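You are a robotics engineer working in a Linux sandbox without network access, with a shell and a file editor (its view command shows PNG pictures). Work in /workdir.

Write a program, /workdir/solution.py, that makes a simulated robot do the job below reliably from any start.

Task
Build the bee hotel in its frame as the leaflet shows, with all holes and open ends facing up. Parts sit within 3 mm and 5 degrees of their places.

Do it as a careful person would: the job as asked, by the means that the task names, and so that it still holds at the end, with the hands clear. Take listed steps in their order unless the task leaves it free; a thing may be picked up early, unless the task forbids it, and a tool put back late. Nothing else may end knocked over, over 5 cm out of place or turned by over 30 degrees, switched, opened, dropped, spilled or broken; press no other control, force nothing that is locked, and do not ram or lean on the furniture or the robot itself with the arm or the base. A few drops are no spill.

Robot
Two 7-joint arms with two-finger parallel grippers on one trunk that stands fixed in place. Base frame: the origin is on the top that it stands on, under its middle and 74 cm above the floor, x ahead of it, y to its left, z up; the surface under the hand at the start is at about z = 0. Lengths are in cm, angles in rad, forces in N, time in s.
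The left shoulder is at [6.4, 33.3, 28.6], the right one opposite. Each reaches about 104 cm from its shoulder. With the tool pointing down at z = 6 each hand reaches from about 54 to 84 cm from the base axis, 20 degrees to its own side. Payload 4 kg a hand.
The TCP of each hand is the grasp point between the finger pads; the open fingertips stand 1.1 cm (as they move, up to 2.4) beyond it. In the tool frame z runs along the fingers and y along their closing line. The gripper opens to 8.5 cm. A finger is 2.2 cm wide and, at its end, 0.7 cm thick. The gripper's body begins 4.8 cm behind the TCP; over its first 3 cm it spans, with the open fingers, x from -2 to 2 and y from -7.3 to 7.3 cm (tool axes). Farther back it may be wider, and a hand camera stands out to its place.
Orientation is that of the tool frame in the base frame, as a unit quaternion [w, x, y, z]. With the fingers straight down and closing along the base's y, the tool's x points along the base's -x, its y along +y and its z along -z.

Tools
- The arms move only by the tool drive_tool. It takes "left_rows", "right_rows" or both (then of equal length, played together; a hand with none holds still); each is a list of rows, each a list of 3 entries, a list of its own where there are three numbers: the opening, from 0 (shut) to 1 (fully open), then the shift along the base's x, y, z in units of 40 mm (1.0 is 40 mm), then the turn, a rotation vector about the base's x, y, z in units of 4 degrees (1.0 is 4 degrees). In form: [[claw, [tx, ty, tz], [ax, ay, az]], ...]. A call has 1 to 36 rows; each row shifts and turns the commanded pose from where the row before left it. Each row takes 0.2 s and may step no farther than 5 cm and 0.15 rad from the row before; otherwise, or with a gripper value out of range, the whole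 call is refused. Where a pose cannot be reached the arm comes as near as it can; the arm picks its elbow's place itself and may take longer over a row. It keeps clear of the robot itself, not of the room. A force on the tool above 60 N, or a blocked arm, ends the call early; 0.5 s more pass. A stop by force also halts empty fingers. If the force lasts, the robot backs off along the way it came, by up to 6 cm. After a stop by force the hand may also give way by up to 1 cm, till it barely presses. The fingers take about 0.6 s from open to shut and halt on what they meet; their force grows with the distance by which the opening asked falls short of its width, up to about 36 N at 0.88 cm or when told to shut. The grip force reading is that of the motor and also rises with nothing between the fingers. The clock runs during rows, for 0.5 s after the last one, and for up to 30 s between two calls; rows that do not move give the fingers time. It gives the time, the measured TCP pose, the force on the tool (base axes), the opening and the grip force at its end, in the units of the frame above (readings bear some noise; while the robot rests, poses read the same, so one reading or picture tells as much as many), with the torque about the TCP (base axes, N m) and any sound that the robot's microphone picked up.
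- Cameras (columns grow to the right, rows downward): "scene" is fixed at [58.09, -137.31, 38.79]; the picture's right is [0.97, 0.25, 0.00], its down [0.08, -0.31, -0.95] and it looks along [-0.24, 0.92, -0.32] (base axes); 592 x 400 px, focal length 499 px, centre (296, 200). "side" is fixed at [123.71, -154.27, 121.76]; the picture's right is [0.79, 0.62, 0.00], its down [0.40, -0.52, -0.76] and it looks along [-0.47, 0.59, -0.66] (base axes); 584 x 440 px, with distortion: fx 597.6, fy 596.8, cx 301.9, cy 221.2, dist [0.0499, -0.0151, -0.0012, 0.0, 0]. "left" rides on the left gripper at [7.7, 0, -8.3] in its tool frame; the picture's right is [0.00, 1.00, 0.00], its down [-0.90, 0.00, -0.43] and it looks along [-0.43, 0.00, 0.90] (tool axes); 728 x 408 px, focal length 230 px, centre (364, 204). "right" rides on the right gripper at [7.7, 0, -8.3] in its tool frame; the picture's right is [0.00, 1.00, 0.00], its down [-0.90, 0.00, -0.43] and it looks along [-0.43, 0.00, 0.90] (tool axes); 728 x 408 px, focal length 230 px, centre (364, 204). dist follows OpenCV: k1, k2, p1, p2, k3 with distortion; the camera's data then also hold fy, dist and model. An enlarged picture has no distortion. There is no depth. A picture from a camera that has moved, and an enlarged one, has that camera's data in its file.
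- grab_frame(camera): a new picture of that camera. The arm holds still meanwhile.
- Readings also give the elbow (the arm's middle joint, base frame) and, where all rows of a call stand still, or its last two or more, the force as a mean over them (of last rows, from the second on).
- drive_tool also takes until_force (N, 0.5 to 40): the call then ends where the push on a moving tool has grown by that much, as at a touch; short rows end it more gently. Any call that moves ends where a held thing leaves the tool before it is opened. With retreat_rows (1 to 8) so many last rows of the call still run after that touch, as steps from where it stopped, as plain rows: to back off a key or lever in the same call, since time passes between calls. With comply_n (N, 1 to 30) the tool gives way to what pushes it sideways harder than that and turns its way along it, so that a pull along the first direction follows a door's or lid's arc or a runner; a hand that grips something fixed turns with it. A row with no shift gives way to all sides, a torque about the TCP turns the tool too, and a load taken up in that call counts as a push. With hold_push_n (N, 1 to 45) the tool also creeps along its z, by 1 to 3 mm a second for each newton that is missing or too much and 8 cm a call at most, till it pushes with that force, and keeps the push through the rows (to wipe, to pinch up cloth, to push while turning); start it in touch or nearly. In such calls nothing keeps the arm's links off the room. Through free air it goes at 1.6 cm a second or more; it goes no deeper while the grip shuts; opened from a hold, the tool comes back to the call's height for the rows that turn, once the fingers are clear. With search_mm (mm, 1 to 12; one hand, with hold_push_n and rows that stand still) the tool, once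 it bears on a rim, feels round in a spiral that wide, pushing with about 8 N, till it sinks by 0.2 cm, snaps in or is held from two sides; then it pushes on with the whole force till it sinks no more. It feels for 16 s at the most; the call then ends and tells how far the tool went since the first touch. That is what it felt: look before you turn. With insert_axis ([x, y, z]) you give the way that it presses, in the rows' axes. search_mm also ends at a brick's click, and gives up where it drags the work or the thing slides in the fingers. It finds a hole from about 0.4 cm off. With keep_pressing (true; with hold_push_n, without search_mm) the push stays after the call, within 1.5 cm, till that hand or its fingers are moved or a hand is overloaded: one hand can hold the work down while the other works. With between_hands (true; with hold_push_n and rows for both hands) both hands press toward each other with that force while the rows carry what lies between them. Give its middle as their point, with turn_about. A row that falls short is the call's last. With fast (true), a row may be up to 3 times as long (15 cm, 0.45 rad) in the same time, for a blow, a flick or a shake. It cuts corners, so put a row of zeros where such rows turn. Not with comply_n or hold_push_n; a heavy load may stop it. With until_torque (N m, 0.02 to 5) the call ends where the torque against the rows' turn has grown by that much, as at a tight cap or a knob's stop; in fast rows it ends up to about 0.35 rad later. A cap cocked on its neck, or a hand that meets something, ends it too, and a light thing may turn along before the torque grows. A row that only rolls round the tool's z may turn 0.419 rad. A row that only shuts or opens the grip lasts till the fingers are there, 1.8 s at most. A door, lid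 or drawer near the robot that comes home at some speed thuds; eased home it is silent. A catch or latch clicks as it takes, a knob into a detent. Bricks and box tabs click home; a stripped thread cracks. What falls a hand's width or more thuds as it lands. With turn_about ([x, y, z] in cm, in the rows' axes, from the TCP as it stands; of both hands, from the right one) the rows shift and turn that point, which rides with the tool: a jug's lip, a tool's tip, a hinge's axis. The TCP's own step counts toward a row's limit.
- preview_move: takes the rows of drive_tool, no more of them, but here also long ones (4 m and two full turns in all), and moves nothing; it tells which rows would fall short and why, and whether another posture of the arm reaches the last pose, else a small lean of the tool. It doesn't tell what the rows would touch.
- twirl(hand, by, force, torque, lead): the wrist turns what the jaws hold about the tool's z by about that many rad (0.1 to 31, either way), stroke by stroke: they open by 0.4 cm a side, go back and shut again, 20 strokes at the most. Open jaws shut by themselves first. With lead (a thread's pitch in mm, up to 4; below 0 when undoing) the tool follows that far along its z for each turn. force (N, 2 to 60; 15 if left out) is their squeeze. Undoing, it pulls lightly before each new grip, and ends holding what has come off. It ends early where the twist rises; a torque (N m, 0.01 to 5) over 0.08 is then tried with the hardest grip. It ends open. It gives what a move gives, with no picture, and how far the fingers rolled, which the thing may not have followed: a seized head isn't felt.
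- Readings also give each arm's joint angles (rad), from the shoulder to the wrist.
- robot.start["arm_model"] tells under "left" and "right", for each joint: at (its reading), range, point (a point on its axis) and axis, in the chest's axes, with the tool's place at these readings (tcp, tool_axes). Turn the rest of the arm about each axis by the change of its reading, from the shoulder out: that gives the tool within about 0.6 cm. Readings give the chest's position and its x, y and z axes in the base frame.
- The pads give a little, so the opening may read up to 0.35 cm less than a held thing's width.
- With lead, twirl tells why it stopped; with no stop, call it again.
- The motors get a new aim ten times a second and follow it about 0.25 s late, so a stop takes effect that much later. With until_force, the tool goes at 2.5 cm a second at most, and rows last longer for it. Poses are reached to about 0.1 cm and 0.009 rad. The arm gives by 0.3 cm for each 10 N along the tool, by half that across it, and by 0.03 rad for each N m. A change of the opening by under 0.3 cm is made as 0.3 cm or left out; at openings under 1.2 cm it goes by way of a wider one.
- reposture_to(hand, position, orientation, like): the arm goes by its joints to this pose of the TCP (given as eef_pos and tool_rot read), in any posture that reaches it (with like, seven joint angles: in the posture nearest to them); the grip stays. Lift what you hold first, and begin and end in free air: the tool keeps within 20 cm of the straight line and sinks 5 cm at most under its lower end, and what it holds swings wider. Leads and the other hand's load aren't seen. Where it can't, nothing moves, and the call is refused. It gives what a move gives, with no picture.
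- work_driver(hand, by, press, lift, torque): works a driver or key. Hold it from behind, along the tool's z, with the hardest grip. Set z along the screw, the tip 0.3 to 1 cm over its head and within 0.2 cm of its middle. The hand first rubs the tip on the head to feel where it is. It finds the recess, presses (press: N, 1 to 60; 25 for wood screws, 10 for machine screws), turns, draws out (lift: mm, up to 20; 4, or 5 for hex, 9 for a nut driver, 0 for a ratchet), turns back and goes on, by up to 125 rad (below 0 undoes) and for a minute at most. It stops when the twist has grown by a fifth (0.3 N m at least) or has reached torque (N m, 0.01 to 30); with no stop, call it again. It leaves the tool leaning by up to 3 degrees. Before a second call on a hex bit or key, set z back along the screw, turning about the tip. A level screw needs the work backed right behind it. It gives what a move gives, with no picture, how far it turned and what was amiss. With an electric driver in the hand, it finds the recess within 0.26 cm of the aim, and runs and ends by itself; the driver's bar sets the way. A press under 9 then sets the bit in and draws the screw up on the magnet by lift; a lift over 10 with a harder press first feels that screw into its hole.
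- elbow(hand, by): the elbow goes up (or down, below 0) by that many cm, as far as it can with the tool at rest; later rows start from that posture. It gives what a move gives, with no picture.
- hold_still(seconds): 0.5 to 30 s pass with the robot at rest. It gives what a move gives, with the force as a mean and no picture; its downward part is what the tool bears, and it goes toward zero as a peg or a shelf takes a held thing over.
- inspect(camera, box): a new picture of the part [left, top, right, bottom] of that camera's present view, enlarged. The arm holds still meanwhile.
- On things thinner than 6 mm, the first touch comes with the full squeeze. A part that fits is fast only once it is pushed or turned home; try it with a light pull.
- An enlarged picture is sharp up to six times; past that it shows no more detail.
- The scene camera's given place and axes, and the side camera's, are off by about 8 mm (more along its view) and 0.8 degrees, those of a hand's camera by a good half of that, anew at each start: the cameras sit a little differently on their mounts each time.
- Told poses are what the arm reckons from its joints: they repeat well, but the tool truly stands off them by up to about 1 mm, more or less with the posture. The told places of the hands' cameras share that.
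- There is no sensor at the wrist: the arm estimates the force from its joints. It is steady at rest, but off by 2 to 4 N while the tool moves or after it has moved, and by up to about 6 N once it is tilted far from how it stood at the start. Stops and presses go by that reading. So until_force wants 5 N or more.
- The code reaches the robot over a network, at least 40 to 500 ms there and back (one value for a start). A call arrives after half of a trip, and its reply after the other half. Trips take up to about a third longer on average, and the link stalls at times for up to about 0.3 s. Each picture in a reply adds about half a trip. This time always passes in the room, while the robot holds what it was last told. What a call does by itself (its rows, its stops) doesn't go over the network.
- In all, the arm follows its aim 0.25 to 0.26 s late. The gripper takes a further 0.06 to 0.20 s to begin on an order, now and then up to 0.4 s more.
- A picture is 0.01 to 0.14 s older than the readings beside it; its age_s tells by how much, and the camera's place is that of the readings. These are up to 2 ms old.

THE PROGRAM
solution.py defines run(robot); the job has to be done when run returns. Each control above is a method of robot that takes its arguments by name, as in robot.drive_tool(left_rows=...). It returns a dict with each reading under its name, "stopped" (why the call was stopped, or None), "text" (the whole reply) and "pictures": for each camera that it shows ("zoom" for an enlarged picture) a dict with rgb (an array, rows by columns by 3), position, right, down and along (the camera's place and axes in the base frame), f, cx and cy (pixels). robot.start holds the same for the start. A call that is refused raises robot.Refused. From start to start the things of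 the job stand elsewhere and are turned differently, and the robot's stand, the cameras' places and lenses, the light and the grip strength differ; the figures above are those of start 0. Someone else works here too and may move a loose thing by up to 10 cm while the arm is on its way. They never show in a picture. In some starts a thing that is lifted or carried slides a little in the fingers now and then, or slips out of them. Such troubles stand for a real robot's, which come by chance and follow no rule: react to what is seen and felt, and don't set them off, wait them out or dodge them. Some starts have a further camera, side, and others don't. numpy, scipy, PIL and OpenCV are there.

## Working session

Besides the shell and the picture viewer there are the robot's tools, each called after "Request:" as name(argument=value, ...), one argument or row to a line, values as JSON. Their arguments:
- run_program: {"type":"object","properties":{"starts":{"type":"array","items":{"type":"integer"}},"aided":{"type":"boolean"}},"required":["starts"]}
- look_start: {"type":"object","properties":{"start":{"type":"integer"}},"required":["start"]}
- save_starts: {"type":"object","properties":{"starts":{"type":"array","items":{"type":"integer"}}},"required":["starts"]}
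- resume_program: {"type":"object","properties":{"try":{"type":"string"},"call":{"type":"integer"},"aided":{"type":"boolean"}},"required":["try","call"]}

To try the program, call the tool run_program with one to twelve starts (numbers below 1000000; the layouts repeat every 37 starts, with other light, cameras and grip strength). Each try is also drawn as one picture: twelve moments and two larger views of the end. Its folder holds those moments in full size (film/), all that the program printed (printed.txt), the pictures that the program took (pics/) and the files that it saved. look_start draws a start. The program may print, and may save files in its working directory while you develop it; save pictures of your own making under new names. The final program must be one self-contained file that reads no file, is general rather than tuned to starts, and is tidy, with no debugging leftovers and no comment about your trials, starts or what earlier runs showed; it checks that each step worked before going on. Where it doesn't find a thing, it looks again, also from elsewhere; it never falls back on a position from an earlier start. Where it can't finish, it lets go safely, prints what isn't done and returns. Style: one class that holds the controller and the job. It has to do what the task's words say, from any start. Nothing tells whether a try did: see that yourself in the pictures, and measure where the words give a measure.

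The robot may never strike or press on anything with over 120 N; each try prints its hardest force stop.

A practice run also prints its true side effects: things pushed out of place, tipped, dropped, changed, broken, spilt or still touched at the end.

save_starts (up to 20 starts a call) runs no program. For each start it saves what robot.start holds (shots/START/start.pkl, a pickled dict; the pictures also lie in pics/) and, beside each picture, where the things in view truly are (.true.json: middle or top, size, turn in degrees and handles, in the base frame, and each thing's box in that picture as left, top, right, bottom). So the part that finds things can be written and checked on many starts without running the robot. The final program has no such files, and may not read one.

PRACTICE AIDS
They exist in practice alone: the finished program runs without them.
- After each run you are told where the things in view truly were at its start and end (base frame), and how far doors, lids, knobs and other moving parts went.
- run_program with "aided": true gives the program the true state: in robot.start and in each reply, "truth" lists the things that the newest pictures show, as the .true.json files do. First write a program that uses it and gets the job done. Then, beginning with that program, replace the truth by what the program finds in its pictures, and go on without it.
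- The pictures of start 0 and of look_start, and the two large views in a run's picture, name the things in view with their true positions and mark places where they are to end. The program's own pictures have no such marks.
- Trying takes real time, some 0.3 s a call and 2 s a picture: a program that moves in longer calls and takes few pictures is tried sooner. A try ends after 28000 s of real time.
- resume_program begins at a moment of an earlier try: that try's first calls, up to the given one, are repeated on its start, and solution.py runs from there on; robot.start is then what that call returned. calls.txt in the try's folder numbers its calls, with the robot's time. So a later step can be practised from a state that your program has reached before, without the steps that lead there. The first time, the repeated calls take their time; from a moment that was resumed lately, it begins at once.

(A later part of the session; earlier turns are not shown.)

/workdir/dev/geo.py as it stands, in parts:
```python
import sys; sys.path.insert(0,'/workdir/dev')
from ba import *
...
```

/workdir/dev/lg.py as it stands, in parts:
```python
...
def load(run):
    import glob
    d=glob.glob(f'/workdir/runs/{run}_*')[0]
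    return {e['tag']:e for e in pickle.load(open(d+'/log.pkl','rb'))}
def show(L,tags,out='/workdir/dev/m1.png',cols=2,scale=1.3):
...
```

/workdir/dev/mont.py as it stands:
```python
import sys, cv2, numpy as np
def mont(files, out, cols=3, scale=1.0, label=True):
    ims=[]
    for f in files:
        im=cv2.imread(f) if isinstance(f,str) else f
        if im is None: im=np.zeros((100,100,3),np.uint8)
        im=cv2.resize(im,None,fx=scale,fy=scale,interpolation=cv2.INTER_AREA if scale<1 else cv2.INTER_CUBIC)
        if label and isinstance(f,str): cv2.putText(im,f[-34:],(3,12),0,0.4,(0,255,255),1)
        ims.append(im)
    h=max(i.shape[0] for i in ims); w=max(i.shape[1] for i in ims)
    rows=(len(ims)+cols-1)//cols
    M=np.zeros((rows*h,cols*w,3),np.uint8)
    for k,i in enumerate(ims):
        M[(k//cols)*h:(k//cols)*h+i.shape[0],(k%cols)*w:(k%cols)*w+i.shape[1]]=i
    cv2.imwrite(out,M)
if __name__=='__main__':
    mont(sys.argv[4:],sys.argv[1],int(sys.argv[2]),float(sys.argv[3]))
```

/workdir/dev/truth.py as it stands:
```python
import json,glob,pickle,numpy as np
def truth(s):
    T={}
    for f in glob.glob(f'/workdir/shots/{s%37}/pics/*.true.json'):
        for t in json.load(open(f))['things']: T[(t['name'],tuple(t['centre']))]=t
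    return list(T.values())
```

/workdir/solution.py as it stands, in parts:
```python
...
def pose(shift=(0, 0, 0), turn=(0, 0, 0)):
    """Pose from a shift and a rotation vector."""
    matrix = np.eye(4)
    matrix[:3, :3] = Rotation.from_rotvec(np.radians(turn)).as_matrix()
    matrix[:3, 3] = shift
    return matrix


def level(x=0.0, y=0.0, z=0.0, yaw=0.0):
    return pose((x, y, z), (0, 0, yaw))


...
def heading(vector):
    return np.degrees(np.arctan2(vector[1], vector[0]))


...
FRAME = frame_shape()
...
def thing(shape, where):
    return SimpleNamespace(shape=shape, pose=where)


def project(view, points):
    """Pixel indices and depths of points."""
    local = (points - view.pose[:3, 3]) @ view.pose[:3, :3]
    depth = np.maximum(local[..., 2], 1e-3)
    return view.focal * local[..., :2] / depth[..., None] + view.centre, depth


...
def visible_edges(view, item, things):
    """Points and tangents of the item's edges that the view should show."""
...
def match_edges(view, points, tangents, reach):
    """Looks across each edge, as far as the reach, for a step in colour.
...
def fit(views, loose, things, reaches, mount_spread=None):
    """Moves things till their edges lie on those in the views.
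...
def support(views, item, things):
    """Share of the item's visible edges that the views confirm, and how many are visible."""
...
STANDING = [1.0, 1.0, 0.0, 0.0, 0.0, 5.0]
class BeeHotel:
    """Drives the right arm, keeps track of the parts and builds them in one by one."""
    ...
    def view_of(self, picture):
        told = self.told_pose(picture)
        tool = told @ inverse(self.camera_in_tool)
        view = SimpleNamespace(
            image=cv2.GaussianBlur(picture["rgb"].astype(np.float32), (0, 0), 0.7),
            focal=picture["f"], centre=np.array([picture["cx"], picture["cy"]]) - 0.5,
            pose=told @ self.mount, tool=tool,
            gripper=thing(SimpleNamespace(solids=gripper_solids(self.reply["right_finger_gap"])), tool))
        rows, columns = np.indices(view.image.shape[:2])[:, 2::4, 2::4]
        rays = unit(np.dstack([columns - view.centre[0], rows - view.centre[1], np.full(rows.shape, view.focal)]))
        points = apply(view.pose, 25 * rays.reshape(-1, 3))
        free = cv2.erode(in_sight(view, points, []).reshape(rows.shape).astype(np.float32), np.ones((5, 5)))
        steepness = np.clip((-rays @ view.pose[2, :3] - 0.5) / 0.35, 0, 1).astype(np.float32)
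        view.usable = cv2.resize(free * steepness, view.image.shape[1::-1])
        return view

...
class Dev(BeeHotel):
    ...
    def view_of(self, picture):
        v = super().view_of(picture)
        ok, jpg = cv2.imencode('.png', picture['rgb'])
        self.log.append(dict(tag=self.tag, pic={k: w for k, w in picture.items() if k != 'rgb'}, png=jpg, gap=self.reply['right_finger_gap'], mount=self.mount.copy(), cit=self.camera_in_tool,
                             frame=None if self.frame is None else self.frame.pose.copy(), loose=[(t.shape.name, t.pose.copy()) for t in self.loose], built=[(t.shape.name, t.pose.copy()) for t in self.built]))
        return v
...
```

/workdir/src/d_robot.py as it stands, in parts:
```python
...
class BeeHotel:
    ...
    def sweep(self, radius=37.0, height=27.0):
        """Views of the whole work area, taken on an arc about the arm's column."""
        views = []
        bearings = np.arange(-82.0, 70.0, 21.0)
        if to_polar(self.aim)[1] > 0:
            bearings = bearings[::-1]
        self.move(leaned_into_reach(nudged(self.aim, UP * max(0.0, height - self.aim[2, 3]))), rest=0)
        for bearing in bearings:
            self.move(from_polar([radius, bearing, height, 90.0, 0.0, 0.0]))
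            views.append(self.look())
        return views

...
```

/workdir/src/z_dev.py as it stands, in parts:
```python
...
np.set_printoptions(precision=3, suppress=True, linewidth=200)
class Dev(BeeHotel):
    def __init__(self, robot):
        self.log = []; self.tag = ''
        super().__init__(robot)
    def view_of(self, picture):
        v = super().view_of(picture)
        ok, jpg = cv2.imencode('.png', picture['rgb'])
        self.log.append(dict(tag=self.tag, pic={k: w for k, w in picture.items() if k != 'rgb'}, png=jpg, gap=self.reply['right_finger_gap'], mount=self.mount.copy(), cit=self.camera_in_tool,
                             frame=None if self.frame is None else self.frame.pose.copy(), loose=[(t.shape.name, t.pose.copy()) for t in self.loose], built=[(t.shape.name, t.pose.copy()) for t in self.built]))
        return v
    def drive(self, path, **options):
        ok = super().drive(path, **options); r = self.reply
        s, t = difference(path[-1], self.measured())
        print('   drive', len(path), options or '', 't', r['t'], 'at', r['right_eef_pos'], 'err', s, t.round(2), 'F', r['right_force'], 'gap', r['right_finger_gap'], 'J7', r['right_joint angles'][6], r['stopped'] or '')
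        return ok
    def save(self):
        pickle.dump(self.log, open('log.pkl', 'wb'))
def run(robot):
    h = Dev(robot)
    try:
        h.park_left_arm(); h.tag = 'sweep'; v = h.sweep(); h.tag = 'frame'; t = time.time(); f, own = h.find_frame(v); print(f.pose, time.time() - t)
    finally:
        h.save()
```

```bash
cd /workdir; cat > dev/off.py <<'E'
import sys, glob, pickle, time, importlib, cv2, numpy as np
sys.path.insert(0,'/workdir'); sys.path.insert(0,'/workdir/dev')
from solution import *
import solution as S
from mont import mont
from truth import truth
np.set_printoptions(precision=3,suppress=True,linewidth=200)
SHAPES={s.name:s for s in vars(S).values() if isinstance(s,SimpleNamespace) and hasattr(s,'edges')}
def logs(run):
    d=glob.glob(f'/workdir/runs/{run}_*')[0]
    return pickle.load(open(d+'/log.pkl','rb')), int(d.split('start')[1].split('_')[0])
def hotel(e):
    h=BeeHotel.__new__(BeeHotel); h.camera_in_tool=e['cit']; h.mount=e['mount']; h.reply={'right_finger_gap':e['gap']}
    h.frame=None if e['frame'] is None else thing(FRAME,e['frame'].copy())
    h.loose=[thing(SHAPES[n],p.copy()) for n,p in e['loose']]; h.built=[thing(SHAPES[n],p.copy()) for n,p in e['built']]
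    return h
def view(e,mount=None):
    h=hotel(e)
    if mount is not None: h.mount=mount
    rgb=cv2.imdecode(e['png'],1); v=h.view_of(dict(e['pic'],rgb=rgb)); v.rgb=rgb; v.tag=e['tag']; return v
def draw(v,items,things=None,k=1.5,box=None):
    im=cv2.resize(v.rgb[:,:,::-1],None,fx=k,fy=k,interpolation=cv2.INTER_CUBIC)
    for it in items:
        p,t=visible_edges(v,it,things or items)
        if not len(p): continue
        _,miss,st=match_edges(v,p,t,0.15); u,d=project(v,p)
        for q,m,s,dd in zip(u,miss,st,d):
            good=s>6 and abs(m)<0.04+0.6*dd/v.focal
            cv2.circle(im,tuple(np.round(((q+0.5)*k-0.5)*8).astype(int)),7,(255,255,0) if good else (255,0,255),-1,cv2.LINE_AA,3)
    if box is not None: im=im[int(box[1]*k):int(box[3]*k),int(box[0]*k):int(box[2]*k)]
    cv2.putText(im,v.tag,(3,14),0,0.5,(0,255,255),1)
    return im
def short(T):
    return np.r_[T[:3,3],np.degrees(Rotation.from_matrix(T[:3,:3]).as_rotvec())]
E
cat > dev/t1.py <<'E'
from off import *
L,s=logs('010'); V=[view(e) for e in L]; sw=V[:8]; own=V[8:]
mont([v.rgb[:,:,::-1]*(0.4+0.6*v.usable[...,None]) for v in sw],'/workdir/dev/m2.png',3,0.8)
f=thing(FRAME,level(53.5,-49.25))
t=time.time()
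m=fit(own,[(f,STANDING)],[f],(0.9,0.7,0.5,0.35,0.25,0.15,0.1,0.1),[.5,.5,.5,.6,.6,.6]); print(short(m),short(f.pose),time.time()-t,support(own,f,[f]))
for v in sw: v.pose=v.pose@m
m2=fit(own+sw,[(f,STANDING)],[f],(0.25,0.15,0.1,0.1),[.5,.5,.5,.6,.6,.6]); print(short(m@m2),short(f.pose),time.time()-t,support(own,f,[f]),support(sw,f,[f]))
mont([draw(v,[f],box=(130,0,600,330)) for v in own],'/workdir/dev/m1.png',2)
E
cd dev; python3 t1.py
```

```text
[ 0.148 -0.134  0.338 -0.349  0.213  0.078] [ 53.09  -49.111   0.     -0.     -0.     -0.273] 0.31698036193847656 (np.float64(0.9266249108864961), 4307)
[ 0.103 -0.138  0.335 -0.365  0.307 -0.129] [ 53.106 -49.066   0.     -0.     -0.     -0.03 ] 0.7549891471862793 (np.float64(0.9266303647063034), 4307) (np.float64(0.8957470050805099), 4145)
```

View /workdir/dev/m2.png

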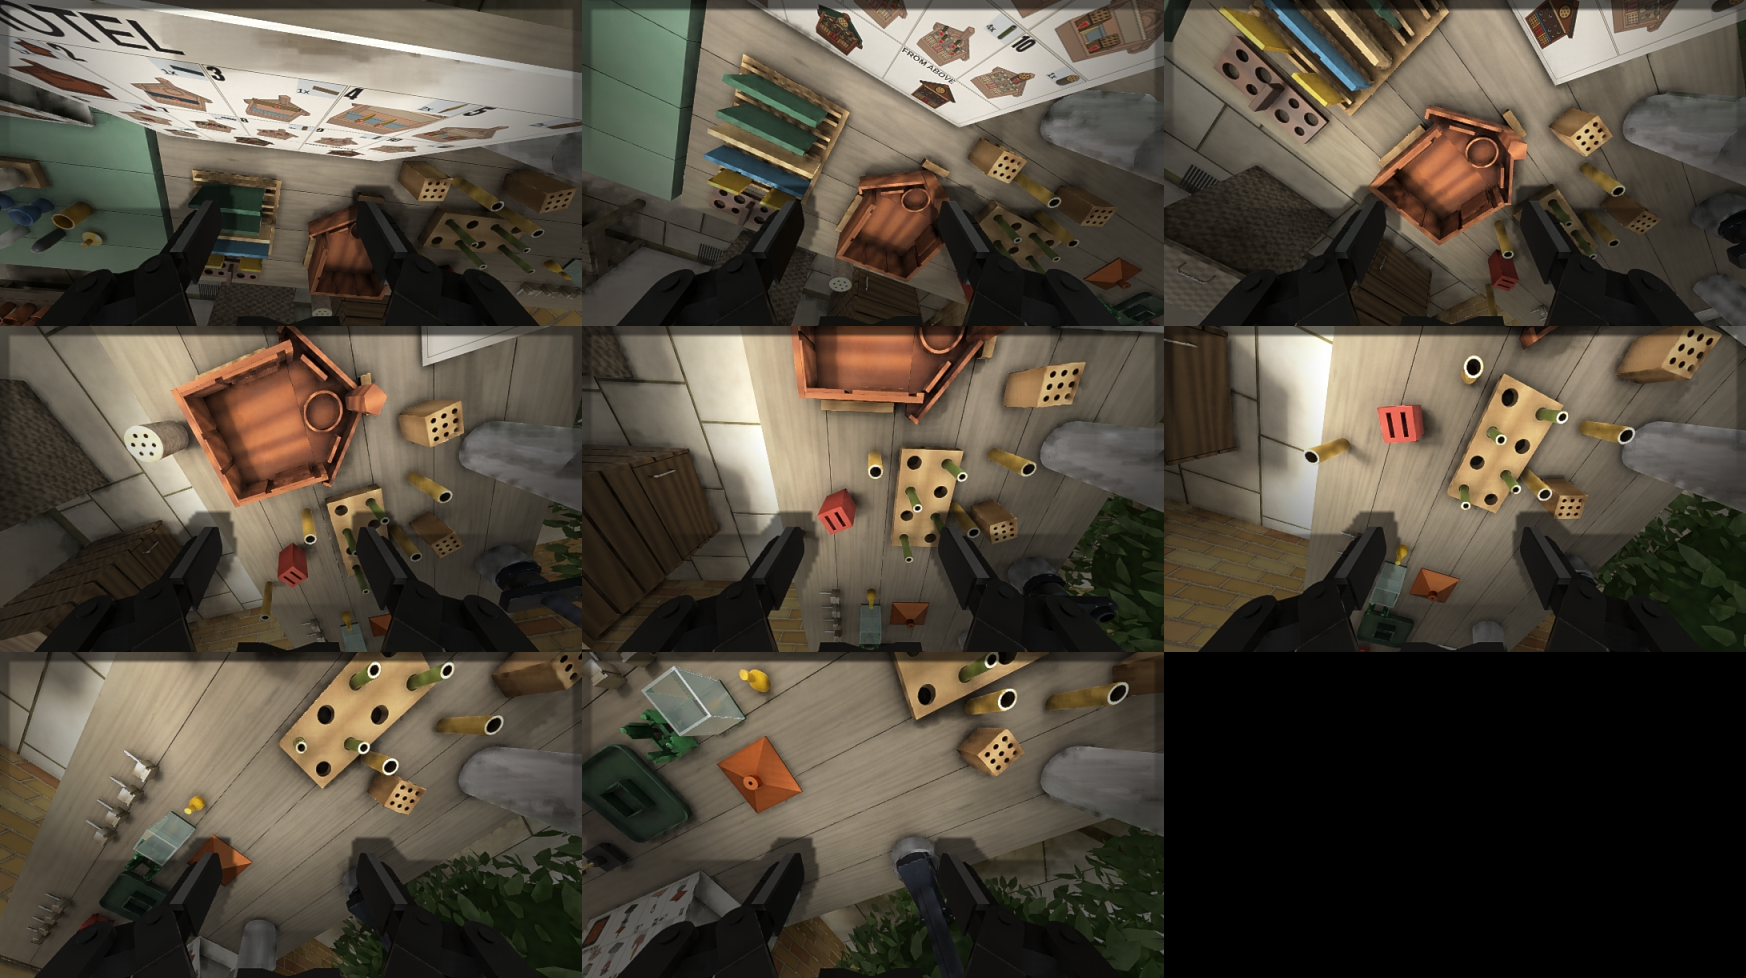

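View /workdir/dev/m1.png

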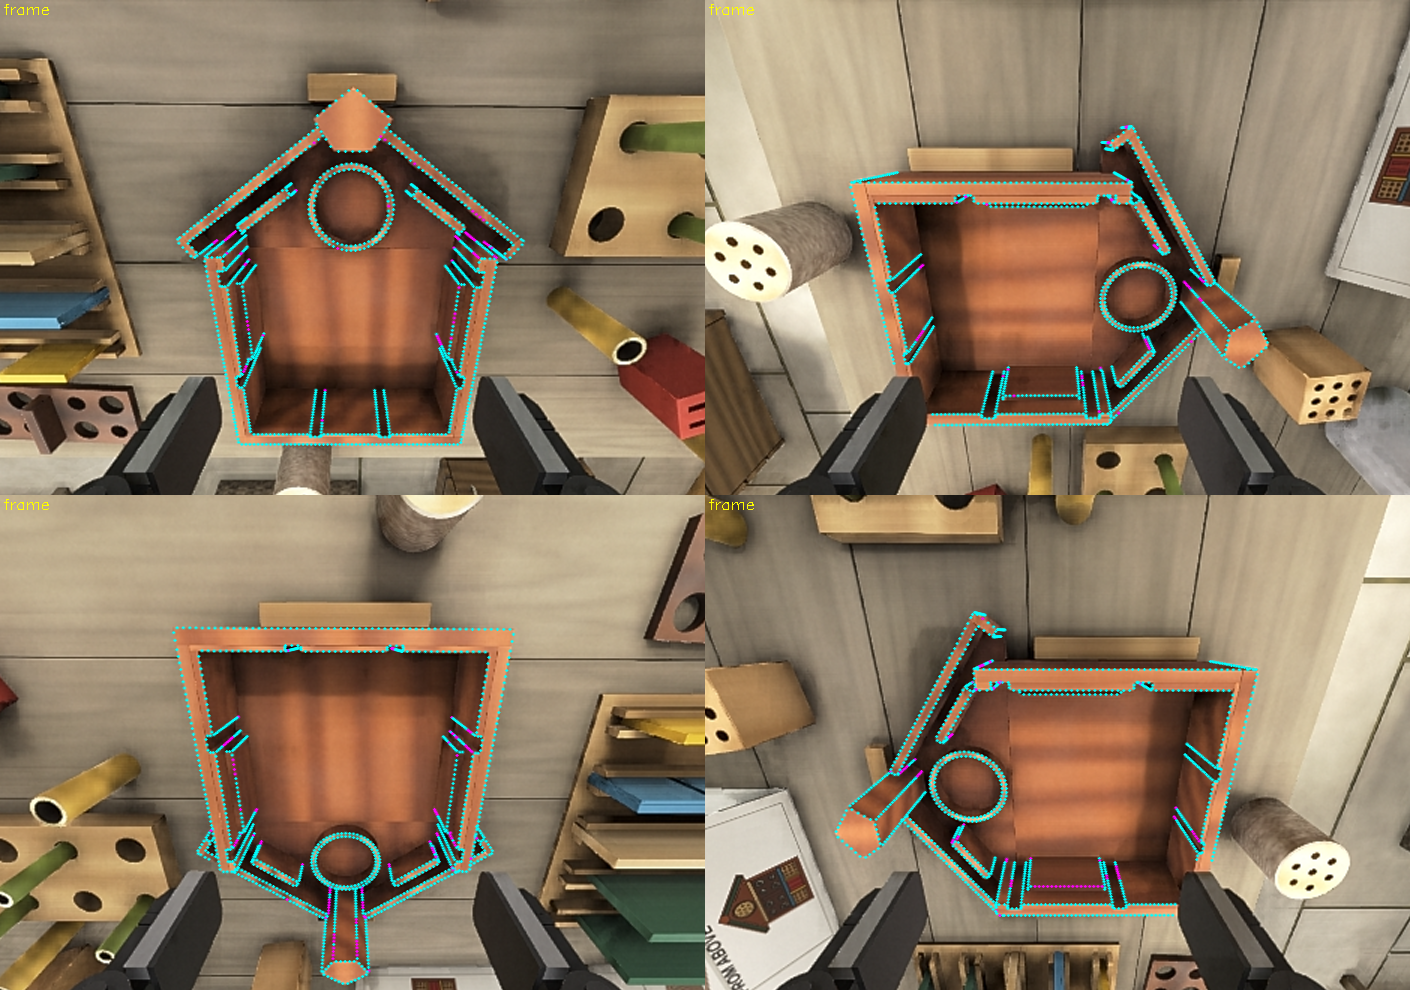

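```bash
cd /workdir; python3 - <<'E'
s=open('src/d_robot.py').read()
s=s.replace("np.arange(-82.0, 70.0, 21.0)","np.arange(-66.0, 70.0, 19.0)")
open('src/d_robot.py','w').write(s)
s=open('src/z_dev.py').read()
s=s.replace("        print('   drive'","        if VERBOSE: print('   drive'").replace("class Dev","VERBOSE = 0\nclass Dev").replace("print(f.pose, time.time() - t)","print(f.pose[:3,3], heading(f.pose[:,0]))")
open('src/z_dev.py','w').write(s)
E
cat src/[a-dz]_*.py > solution.py
```

```text
(no output)
```

Request:
run_program(
  starts=[2,3,4,7,11,14,15,16],
)

```text
start 2: the program ran to its end; ended at 38 s after 26 calls; force stops 0; side effects: none; picture: runs/011_start2/film.png
truly, at the start (base frame, cm): grooved shelf board middle [31.5, -79.0, 3.6], turned 90.0 degrees; plain shelf board middle [26.5, -79.0, 3.6], turned 90.0 degrees; divider board middle [36.5, -83.7, 3.6], turned 90.0 degrees; drilled block middle [15.4, -2.6, 3.7], turned -135.0 degrees; roof board middle [21.5, -79.0, 5.0], turned 90.0 degrees; divider board middle [36.5, -74.3, 3.6], turned 90.0 degrees; drilled block middle [35.6, -30.2, 3.7], turned -88.0 degrees; roof board middle [16.5, -79.0, 5.0], turned 90.0 degrees; lacewing block middle [35.7, -22.4, 3.7], turned -126.0 degrees; cane plate middle [45.5, -74.4, 1.7], turned -94.0 degrees; thick bamboo cane middle [15.0, -11.9, 4.5], turned 11.0 degrees; thin bamboo cane middle [19.0, -29.5, 4.5], turned 90.0 degrees; thin bamboo cane middle [25.0, -23.7, 4.5], turned 90.0 degrees; thick bamboo cane middle [31.7, -8.3, 4.5], turned -127.0 degrees; thick bamboo cane middle [46.8, -26.4, 4.5], turned 171.0 degrees; thin bamboo cane middle [19.0, -17.9, 4.5], turned 90.0 degrees
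truly, at the end (base frame, cm): grooved shelf board middle [31.5, -79.0, 3.6], turned 90.0 degrees; plain shelf board middle [26.5, -79.0, 3.6], turned 90.0 degrees; divider board middle [36.5, -83.7, 3.6], turned 90.0 degrees; drilled block middle [15.4, -2.6, 3.7], turned -135.0 degrees; roof board middle [21.5, -79.0, 5.0], turned 90.0 degrees; divider board middle [36.5, -74.3, 3.6], turned 90.0 degrees; drilled block middle [35.6, -30.2, 3.7], turned -88.0 degrees; roof board middle [16.5, -79.0, 5.0], turned 90.0 degrees; lacewing block middle [35.7, -22.4, 3.7], turned -126.0 degrees; cane plate middle [45.5, -74.4, 1.7], turned -94.0 degrees; thick bamboo cane middle [15.0, -11.9, 4.5], turned 11.0 degrees; thin bamboo cane middle [19.0, -29.5, 4.5], turned 90.0 degrees; thin bamboo cane middle [25.0, -23.7, 4.5], turned 90.0 degrees; thick bamboo cane middle [31.7, -8.3, 4.5], turned -127.0 degrees; thick bamboo cane middle [46.8, -26.4, 4.5], turned 171.0 degrees; thin bamboo cane middle [19.0, -17.9, 4.5], turned 90.0 degrees
[ 43.25 -49.25   0.  ] 0.0

start 3: the program ran to its end; ended at 38 s after 26 calls; force stops 0; side effects: none; picture: runs/011_start3/film.png
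truly, at the start (base frame, cm): grooved shelf board middle [41.5, -79.0, 3.6], turned 90.0 degrees; plain shelf board middle [36.5, -79.0, 3.6], turned 90.0 degrees; divider board middle [46.5, -83.7, 3.6], turned 90.0 degrees; drilled block middle [15.4, -36.4, 3.7], turned -127.0 degrees; roof board middle [31.5, -79.0, 5.0], turned 90.0 degrees; divider board middle [46.5, -74.3, 3.6], turned 90.0 degrees; drilled block middle [23.1, -16.5, 3.7], turned 95.0 degrees; roof board middle [26.5, -79.0, 5.0], turned 90.0 degrees; lacewing block middle [44.1, -0.9, 3.7], turned 153.0 degrees; cane plate middle [55.7, -84.7, 1.7], turned -97.0 degrees; thick bamboo cane middle [20.0, -59.3, 4.5], turned -57.0 degrees; thin bamboo cane middle [29.0, -29.5, 4.5], turned 90.0 degrees; thin bamboo cane middle [35.0, -23.7, 4.5], turned 90.0 degrees; thick bamboo cane middle [42.4, -19.1, 4.5], turned 113.0 degrees; thick bamboo cane middle [48.9, -31.2, 4.5], turned 149.0 degrees; thin bamboo cane middle [29.0, -17.9, 4.5], turned 90.0 degrees
truly, at the end (base frame, cm): grooved shelf board middle [41.5, -79.0, 3.6], turned 90.0 degrees; plain shelf board middle [36.5, -79.0, 3.6], turned 90.0 degrees; divider board middle [46.5, -83.7, 3.6], turned 90.0 degrees; drilled block middle [15.4, -36.4, 3.7], turned -127.0 degrees; roof board middle [31.5, -79.0, 5.0], turned 90.0 degrees; divider board middle [46.5, -74.3, 3.6], turned 90.0 degrees; drilled block middle [23.1, -16.5, 3.7], turned 95.0 degrees; roof board middle [26.5, -79.0, 5.0], turned 90.0 degrees; lacewing block middle [44.1, -0.9, 3.7], turned 153.0 degrees; cane plate middle [55.7, -84.7, 1.7], turned -97.0 degrees; thick bamboo cane middle [20.0, -59.3, 4.5], turned -57.0 degrees; thin bamboo cane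 middle [29.0, -29.5, 4.5], turned 90.0 degrees; thin bamboo cane middle [35.0, -23.7, 4.5], turned 90.0 degrees; thick bamboo cane middle [42.4, -19.1, 4.5], turned 113.0 degrees; thick bamboo cane middle [48.9, -31.2, 4.5], turned 149.0 degrees; thin bamboo cane middle [29.0, -17.9, 4.5], turned 90.0 degrees
[ 54.   -49.25   0.  ] 0.0

start 4: the program ran to its end; ended at 38 s after 26 calls; force stops 0; side effects: none; picture: runs/011_start4/film.png
truly, at the start (base frame, cm): grooved shelf board middle [41.5, -79.0, 3.6], turned 90.0 degrees; plain shelf board middle [36.5, -79.0, 3.6], turned 90.0 degrees; divider board middle [46.5, -83.7, 3.6], turned 90.0 degrees; drilled block middle [42.8, -23.6, 3.7], turned -2.0 degrees; roof board middle [31.5, -79.0, 5.0], turned 90.0 degrees; divider board middle [46.5, -74.3, 3.6], turned 90.0 degrees; drilled block middle [41.4, -15.5, 3.7], turned -138.0 degrees; roof board middle [26.5, -79.0, 5.0], turned 90.0 degrees; lacewing block middle [20.2, -12.5, 3.7], turned 171.0 degrees; cane plate middle [56.6, -74.2, 1.7], turned 91.0 degrees; thick bamboo cane middle [52.7, -21.8, 4.5], turned 62.0 degrees; thin bamboo cane middle [29.0, -29.5, 4.5], turned 90.0 degrees; thin bamboo cane middle [35.0, -23.7, 4.5], turned 90.0 degrees; thick bamboo cane middle [13.8, -33.1, 4.5], turned -112.0 degrees; thick bamboo cane middle [54.6, -33.4, 4.5], turned 99.0 degrees; thin bamboo cane middle [29.0, -17.9, 4.5], turned 90.0 degrees
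truly, at the end (base frame, cm): grooved shelf board middle [41.5, -79.0, 3.6], turned 90.0 degrees; plain shelf board middle [36.5, -79.0, 3.6], turned 90.0 degrees; divider board middle [46.5, -83.7, 3.6], turned 90.0 degrees; drilled block middle [42.8, -23.6, 3.7], turned -2.0 degrees; roof board middle [31.5, -79.0, 5.0], turned 90.0 degrees; divider board middle [46.5, -74.3, 3.6], turned 90.0 degrees; drilled block middle [41.4, -15.5, 3.7], turned -138.0 degrees; roof board middle [26.5, -79.0, 5.0], turned 90.0 degrees; lacewing block middle [20.2, -12.5, 3.7], turned 171.0 degrees; cane plate middle [56.6, -74.2, 1.7], turned 91.0 degrees; thick bamboo cane middle [52.7, -21.8, 4.5], turned 62.0 degrees; thin bamboo cane middle [29.0, -29.5, 4.5], turned 90.0 degrees; thin bamboo cane middle [35.0, -23.7, 4.5], turned 90.0 degrees; thick bamboo cane middle [13.8, -33.1, 4.5], turned -112.0 degrees; thick bamboo cane middle [54.6, -33.4, 4.5], turned 99.0 degrees; thin bamboo cane middle [29.0, -17.9, 4.5], turned 90.0 degrees
[ 53.   -49.25   0.  ] 0.0

start 7: the program ran to its end; ended at 46 s after 26 calls; force stops 0; side effects: none; picture: runs/011_start7/film.png
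truly, at the start (base frame, cm): grooved shelf board middle [41.5, -79.0, 3.6], turned 90.0 degrees; plain shelf board middle [36.5, -79.0, 3.6], turned 90.0 degrees; divider board middle [46.5, -83.7, 3.6], turned 90.0 degrees; drilled block middle [58.1, -39.4, 3.7], turned 52.0 degrees; roof board middle [31.5, -79.0, 5.0], turned 90.0 degrees; divider board middle [46.5, -74.3, 3.6], turned 90.0 degrees; drilled block middle [19.5, -24.1, 3.7], turned -31.0 degrees; roof board middle [26.5, -79.0, 5.0], turned 90.0 degrees; lacewing block middle [41.2, -20.6, 3.7], turned -102.0 degrees; cane plate middle [55.6, -82.6, 1.7], turned 96.0 degrees; thick bamboo cane middle [35.0, -7.9, 4.5], turned -16.0 degrees; thin bamboo cane middle [29.0, -29.5, 4.5], turned 90.0 degrees; thin bamboo cane middle [35.0, -23.7, 4.5], turned 90.0 degrees; thick bamboo cane middle [43.9, -9.2, 4.5], turned 57.0 degrees; thick bamboo cane middle [12.5, -28.6, 4.5], turned -166.0 degrees; thin bamboo cane middle [29.0, -17.9, 4.5], turned 90.0 degrees
truly, at the end (base frame, cm): grooved shelf board middle [41.5, -79.0, 3.6], turned 90.0 degrees; plain shelf board middle [36.5, -79.0, 3.6], turned 90.0 degrees; divider board middle [46.5, -83.7, 3.6], turned 90.0 degrees; drilled block middle [58.1, -39.4, 3.7], turned 52.0 degrees; roof board middle [31.5, -79.0, 5.0], turned 90.0 degrees; divider board middle [46.5, -74.3, 3.6], turned 90.0 degrees; drilled block middle [19.5, -24.1, 3.7], turned -31.0 degrees; roof board middle [26.5, -79.0, 5.0], turned 90.0 degrees; lacewing block middle [41.2, -20.6, 3.7], turned -102.0 degrees; cane plate middle [55.6, -82.6, 1.7], turned 96.0 degrees; thick bamboo cane middle [35.0, -7.9, 4.5], turned -16.0 degrees; thin bamboo cane middle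 [29.0, -29.5, 4.5], turned 90.0 degrees; thin bamboo cane middle [35.0, -23.7, 4.5], turned 90.0 degrees; thick bamboo cane middle [43.9, -9.2, 4.5], turned 57.0 degrees; thick bamboo cane middle [12.5, -28.6, 4.5], turned -166.0 degrees; thin bamboo cane middle [29.0, -17.9, 4.5], turned 90.0 degrees
[ 53.5 -50.    0. ] 0.0

start 11: the program ran to its end; ended at 38 s after 26 calls; force stops 0; side effects: none; picture: runs/011_start11/film.png
truly, at the start (base frame, cm): grooved shelf board middle [41.5, -79.0, 3.6], turned 90.0 degrees; plain shelf board middle [36.5, -79.0, 3.6], turned 90.0 degrees; divider board middle [46.5, -83.7, 3.6], turned 90.0 degrees; drilled block middle [17.3, -39.1, 3.7], turned 164.0 degrees; roof board middle [31.5, -79.0, 5.0], turned 90.0 degrees; divider board middle [46.5, -74.3, 3.6], turned 90.0 degrees; drilled block middle [21.9, -3.5, 3.7], turned -55.0 degrees; roof board middle [26.5, -79.0, 5.0], turned 90.0 degrees; lacewing block middle [18.4, -28.2, 3.7], turned -22.0 degrees; cane plate middle [55.7, -78.2, 1.7], turned 90.0 degrees; thick bamboo cane middle [42.1, -22.8, 4.5], turned 116.0 degrees; thin bamboo cane middle [29.0, -29.5, 4.5], turned 90.0 degrees; thin bamboo cane middle [35.0, -23.7, 4.5], turned 90.0 degrees; thick bamboo cane middle [39.4, -16.4, 4.5], turned -167.0 degrees; thick bamboo cane middle [11.5, -26.6, 4.5], turned -6.0 degrees; thin bamboo cane middle [29.0, -17.9, 4.5], turned 90.0 degrees
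truly, at the end (base frame, cm): grooved shelf board middle [41.5, -79.0, 3.6], turned 90.0 degrees; plain shelf board middle [36.5, -79.0, 3.6], turned 90.0 degrees; divider board middle [46.5, -83.7, 3.6], turned 90.0 degrees; drilled block middle [17.3, -39.1, 3.7], turned 164.0 degrees; roof board middle [31.5, -79.0, 5.0], turned 90.0 degrees; divider board middle [46.5, -74.3, 3.6], turned 90.0 degrees; drilled block middle [21.9, -3.5, 3.7], turned -55.0 degrees; roof board middle [26.5, -79.0, 5.0], turned 90.0 degrees; lacewing block middle [18.4, -28.2, 3.7], turned -22.0 degrees; cane plate middle [55.7, -78.2, 1.7], turned 90.0 degrees; thick bamboo cane middle [42.1, -22.8, 4.5], turned 116.0 degrees; thin bamboo cane middle [29.0, -29.5, 4.5], turned 90.0 degrees; thin bamboo cane middle [35.0, -23.7, 4.5], turned 90.0 degrees; thick bamboo cane middle [39.4, -16.4, 4.5], turned -167.0 degrees; thick bamboo cane middle [11.5, -26.6, 4.5], turned -6.0 degrees; thin bamboo cane middle [29.0, -17.9, 4.5], turned 90.0 degrees
[ 53. -49.   0.] 0.0

start 14: the program ran to its end; ended at 44 s after 26 calls; force stops 0; side effects: none; picture: runs/011_start14/film.png
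truly, at the start (base frame, cm): grooved shelf board middle [31.5, -84.0, 3.6], turned 90.0 degrees; plain shelf board middle [26.5, -84.0, 3.6], turned 90.0 degrees; divider board middle [36.5, -88.7, 3.6], turned 90.0 degrees; drilled block middle [37.3, -35.3, 3.7], turned 121.0 degrees; roof board middle [21.5, -84.0, 5.0], turned 90.0 degrees; divider board middle [36.5, -79.3, 3.6], turned 90.0 degrees; drilled block middle [36.3, -24.8, 3.7], turned -127.0 degrees; roof board middle [16.5, -84.0, 5.0], turned 90.0 degrees; lacewing block middle [19.3, -7.9, 3.7], turned -112.0 degrees; cane plate middle [44.0, -80.8, 1.7], turned 92.0 degrees; thick bamboo cane middle [12.9, -37.3, 4.5], turned 100.0 degrees; thin bamboo cane middle [19.0, -34.5, 4.5], turned 90.0 degrees; thin bamboo cane middle [25.0, -28.7, 4.5], turned 90.0 degrees; thick bamboo cane middle [4.9, -41.0, 4.5], turned -43.0 degrees; thick bamboo cane middle [48.8, -39.2, 4.5], turned -155.0 degrees; thin bamboo cane middle [19.0, -22.9, 4.5], turned 90.0 degrees
truly, at the end (base frame, cm): grooved shelf board middle [31.5, -84.0, 3.6], turned 90.0 degrees; plain shelf board middle [26.5, -84.0, 3.6], turned 90.0 degrees; divider board middle [36.5, -88.7, 3.6], turned 90.0 degrees; drilled block middle [37.3, -35.3, 3.7], turned 121.0 degrees; roof board middle [21.5, -84.0, 5.0], turned 90.0 degrees; divider board middle [36.5, -79.3, 3.6], turned 90.0 degrees; drilled block middle [36.3, -24.8, 3.7], turned -127.0 degrees; roof board middle [16.5, -84.0, 5.0], turned 90.0 degrees; lacewing block middle [19.3, -7.9, 3.7], turned -112.0 degrees; cane plate middle [44.0, -80.8, 1.7], turned 92.0 degrees; thick bamboo cane middle [12.9, -37.3, 4.5], turned 100.0 degrees; thin bamboo cane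 middle [19.0, -34.5, 4.5], turned 90.0 degrees; thin bamboo cane middle [25.0, -28.7, 4.5], turned 90.0 degrees; thick bamboo cane middle [4.9, -41.0, 4.5], turned -43.0 degrees; thick bamboo cane middle [48.8, -39.2, 4.5], turned -155.0 degrees; thin bamboo cane middle [19.0, -22.9, 4.5], turned 90.0 degrees
[ 42.75 -54.25   0.  ] 0.0

start 15: the program ran to its end; ended at 34 s after 26 calls; force stops 0; side effects: none; picture: runs/011_start15/film.png
truly, at the start (base frame, cm): grooved shelf board middle [36.5, -74.0, 3.6], turned 90.0 degrees; plain shelf board middle [31.5, -74.0, 3.6], turned 90.0 degrees; divider board middle [41.5, -78.7, 3.6], turned 90.0 degrees; drilled block middle [43.7, -20.1, 3.7], turned -36.0 degrees; roof board middle [26.5, -74.0, 5.0], turned 90.0 degrees; divider board middle [41.5, -69.3, 3.6], turned 90.0 degrees; drilled block middle [35.6, -6.2, 3.7], turned -83.0 degrees; roof board middle [21.5, -74.0, 5.0], turned 90.0 degrees; lacewing block middle [40.3, 5.6, 3.7], turned -99.0 degrees; cane plate middle [51.4, -77.6, 1.7], turned 97.0 degrees; thick bamboo cane middle [17.0, -19.9, 4.5], turned -129.0 degrees; thin bamboo cane middle [24.0, -24.5, 4.5], turned 90.0 degrees; thin bamboo cane middle [30.0, -18.7, 4.5], turned 90.0 degrees; thick bamboo cane middle [19.4, -5.2, 4.5], turned -61.0 degrees; thick bamboo cane middle [16.5, -41.7, 4.5], turned 151.0 degrees; thin bamboo cane middle [24.0, -12.9, 4.5], turned 90.0 degrees
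truly, at the end (base frame, cm): grooved shelf board middle [36.5, -74.0, 3.6], turned 90.0 degrees; plain shelf board middle [31.5, -74.0, 3.6], turned 90.0 degrees; divider board middle [41.5, -78.7, 3.6], turned 90.0 degrees; drilled block middle [43.7, -20.1, 3.7], turned -36.0 degrees; roof board middle [26.5, -74.0, 5.0], turned 90.0 degrees; divider board middle [41.5, -69.3, 3.6], turned 90.0 degrees; drilled block middle [35.6, -6.2, 3.7], turned -83.0 degrees; roof board middle [21.5, -74.0, 5.0], turned 90.0 degrees; lacewing block middle [40.3, 5.6, 3.7], turned -99.0 degrees; cane plate middle [51.4, -77.6, 1.7], turned 97.0 degrees; thick bamboo cane middle [17.0, -19.9, 4.5], turned -129.0 degrees; thin bamboo cane middle [24.0, -24.5, 4.5], turned 90.0 degrees; thin bamboo cane middle [30.0, -18.7, 4.5], turned 90.0 degrees; thick bamboo cane middle [19.4, -5.2, 4.5], turned -61.0 degrees; thick bamboo cane middle [16.5, -41.7, 4.5], turned 151.0 degrees; thin bamboo cane middle [24.0, -12.9, 4.5], turned 90.0 degrees
[ 48.   -44.75   0.  ] 0.0

start 16: the program ran to its end; ended at 35 s after 26 calls; force stops 0; side effects: none; picture: runs/011_start16/film.png
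truly, at the start (base frame, cm): grooved shelf board middle [36.5, -74.0, 3.6], turned 90.0 degrees; plain shelf board middle [31.5, -74.0, 3.6], turned 90.0 degrees; divider board middle [41.5, -78.7, 3.6], turned 90.0 degrees; drilled block middle [6.3, -20.4, 3.7], turned 16.0 degrees; roof board middle [26.5, -74.0, 5.0], turned 90.0 degrees; divider board middle [41.5, -69.3, 3.6], turned 90.0 degrees; drilled block middle [39.5, 0.0, 3.7], turned 121.0 degrees; roof board middle [21.5, -74.0, 5.0], turned 90.0 degrees; lacewing block middle [43.3, -16.8, 3.7], turned -104.0 degrees; cane plate middle [51.8, -69.3, 1.7], turned 96.0 degrees; thick bamboo cane middle [42.1, -26.5, 4.5], turned 54.0 degrees; thin bamboo cane middle [24.0, -24.5, 4.5], turned 90.0 degrees; thin bamboo cane middle [30.0, -18.7, 4.5], turned 90.0 degrees; thick bamboo cane middle [15.5, -49.6, 4.5], turned 87.0 degrees; thick bamboo cane middle [51.5, -16.6, 4.5], turned 137.0 degrees; thin bamboo cane middle [24.0, -12.9, 4.5], turned 90.0 degrees
truly, at the end (base frame, cm): grooved shelf board middle [36.5, -74.0, 3.6], turned 90.0 degrees; plain shelf board middle [31.5, -74.0, 3.6], turned 90.0 degrees; divider board middle [41.5, -78.7, 3.6], turned 90.0 degrees; drilled block middle [6.3, -20.4, 3.7], turned 16.0 degrees; roof board middle [26.5, -74.0, 5.0], turned 90.0 degrees; divider board middle [41.5, -69.3, 3.6], turned 90.0 degrees; drilled block middle [39.5, 0.0, 3.7], turned 121.0 degrees; roof board middle [21.5, -74.0, 5.0], turned 90.0 degrees; lacewing block middle [43.3, -16.8, 3.7], turned -104.0 degrees; cane plate middle [51.8, -69.3, 1.7], turned 96.0 degrees; thick bamboo cane middle [42.1, -26.5, 4.5], turned 54.0 degrees; thin bamboo cane middle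 [24.0, -24.5, 4.5], turned 90.0 degrees; thin bamboo cane middle [30.0, -18.7, 4.5], turned 90.0 degrees; thick bamboo cane middle [15.5, -49.6, 4.5], turned 87.0 degrees; thick bamboo cane middle [51.5, -16.6, 4.5], turned 137.0 degrees; thin bamboo cane middle [24.0, -12.9, 4.5], turned 90.0 degrees
[ 48.25 -44.25   0.  ] 0.0
```

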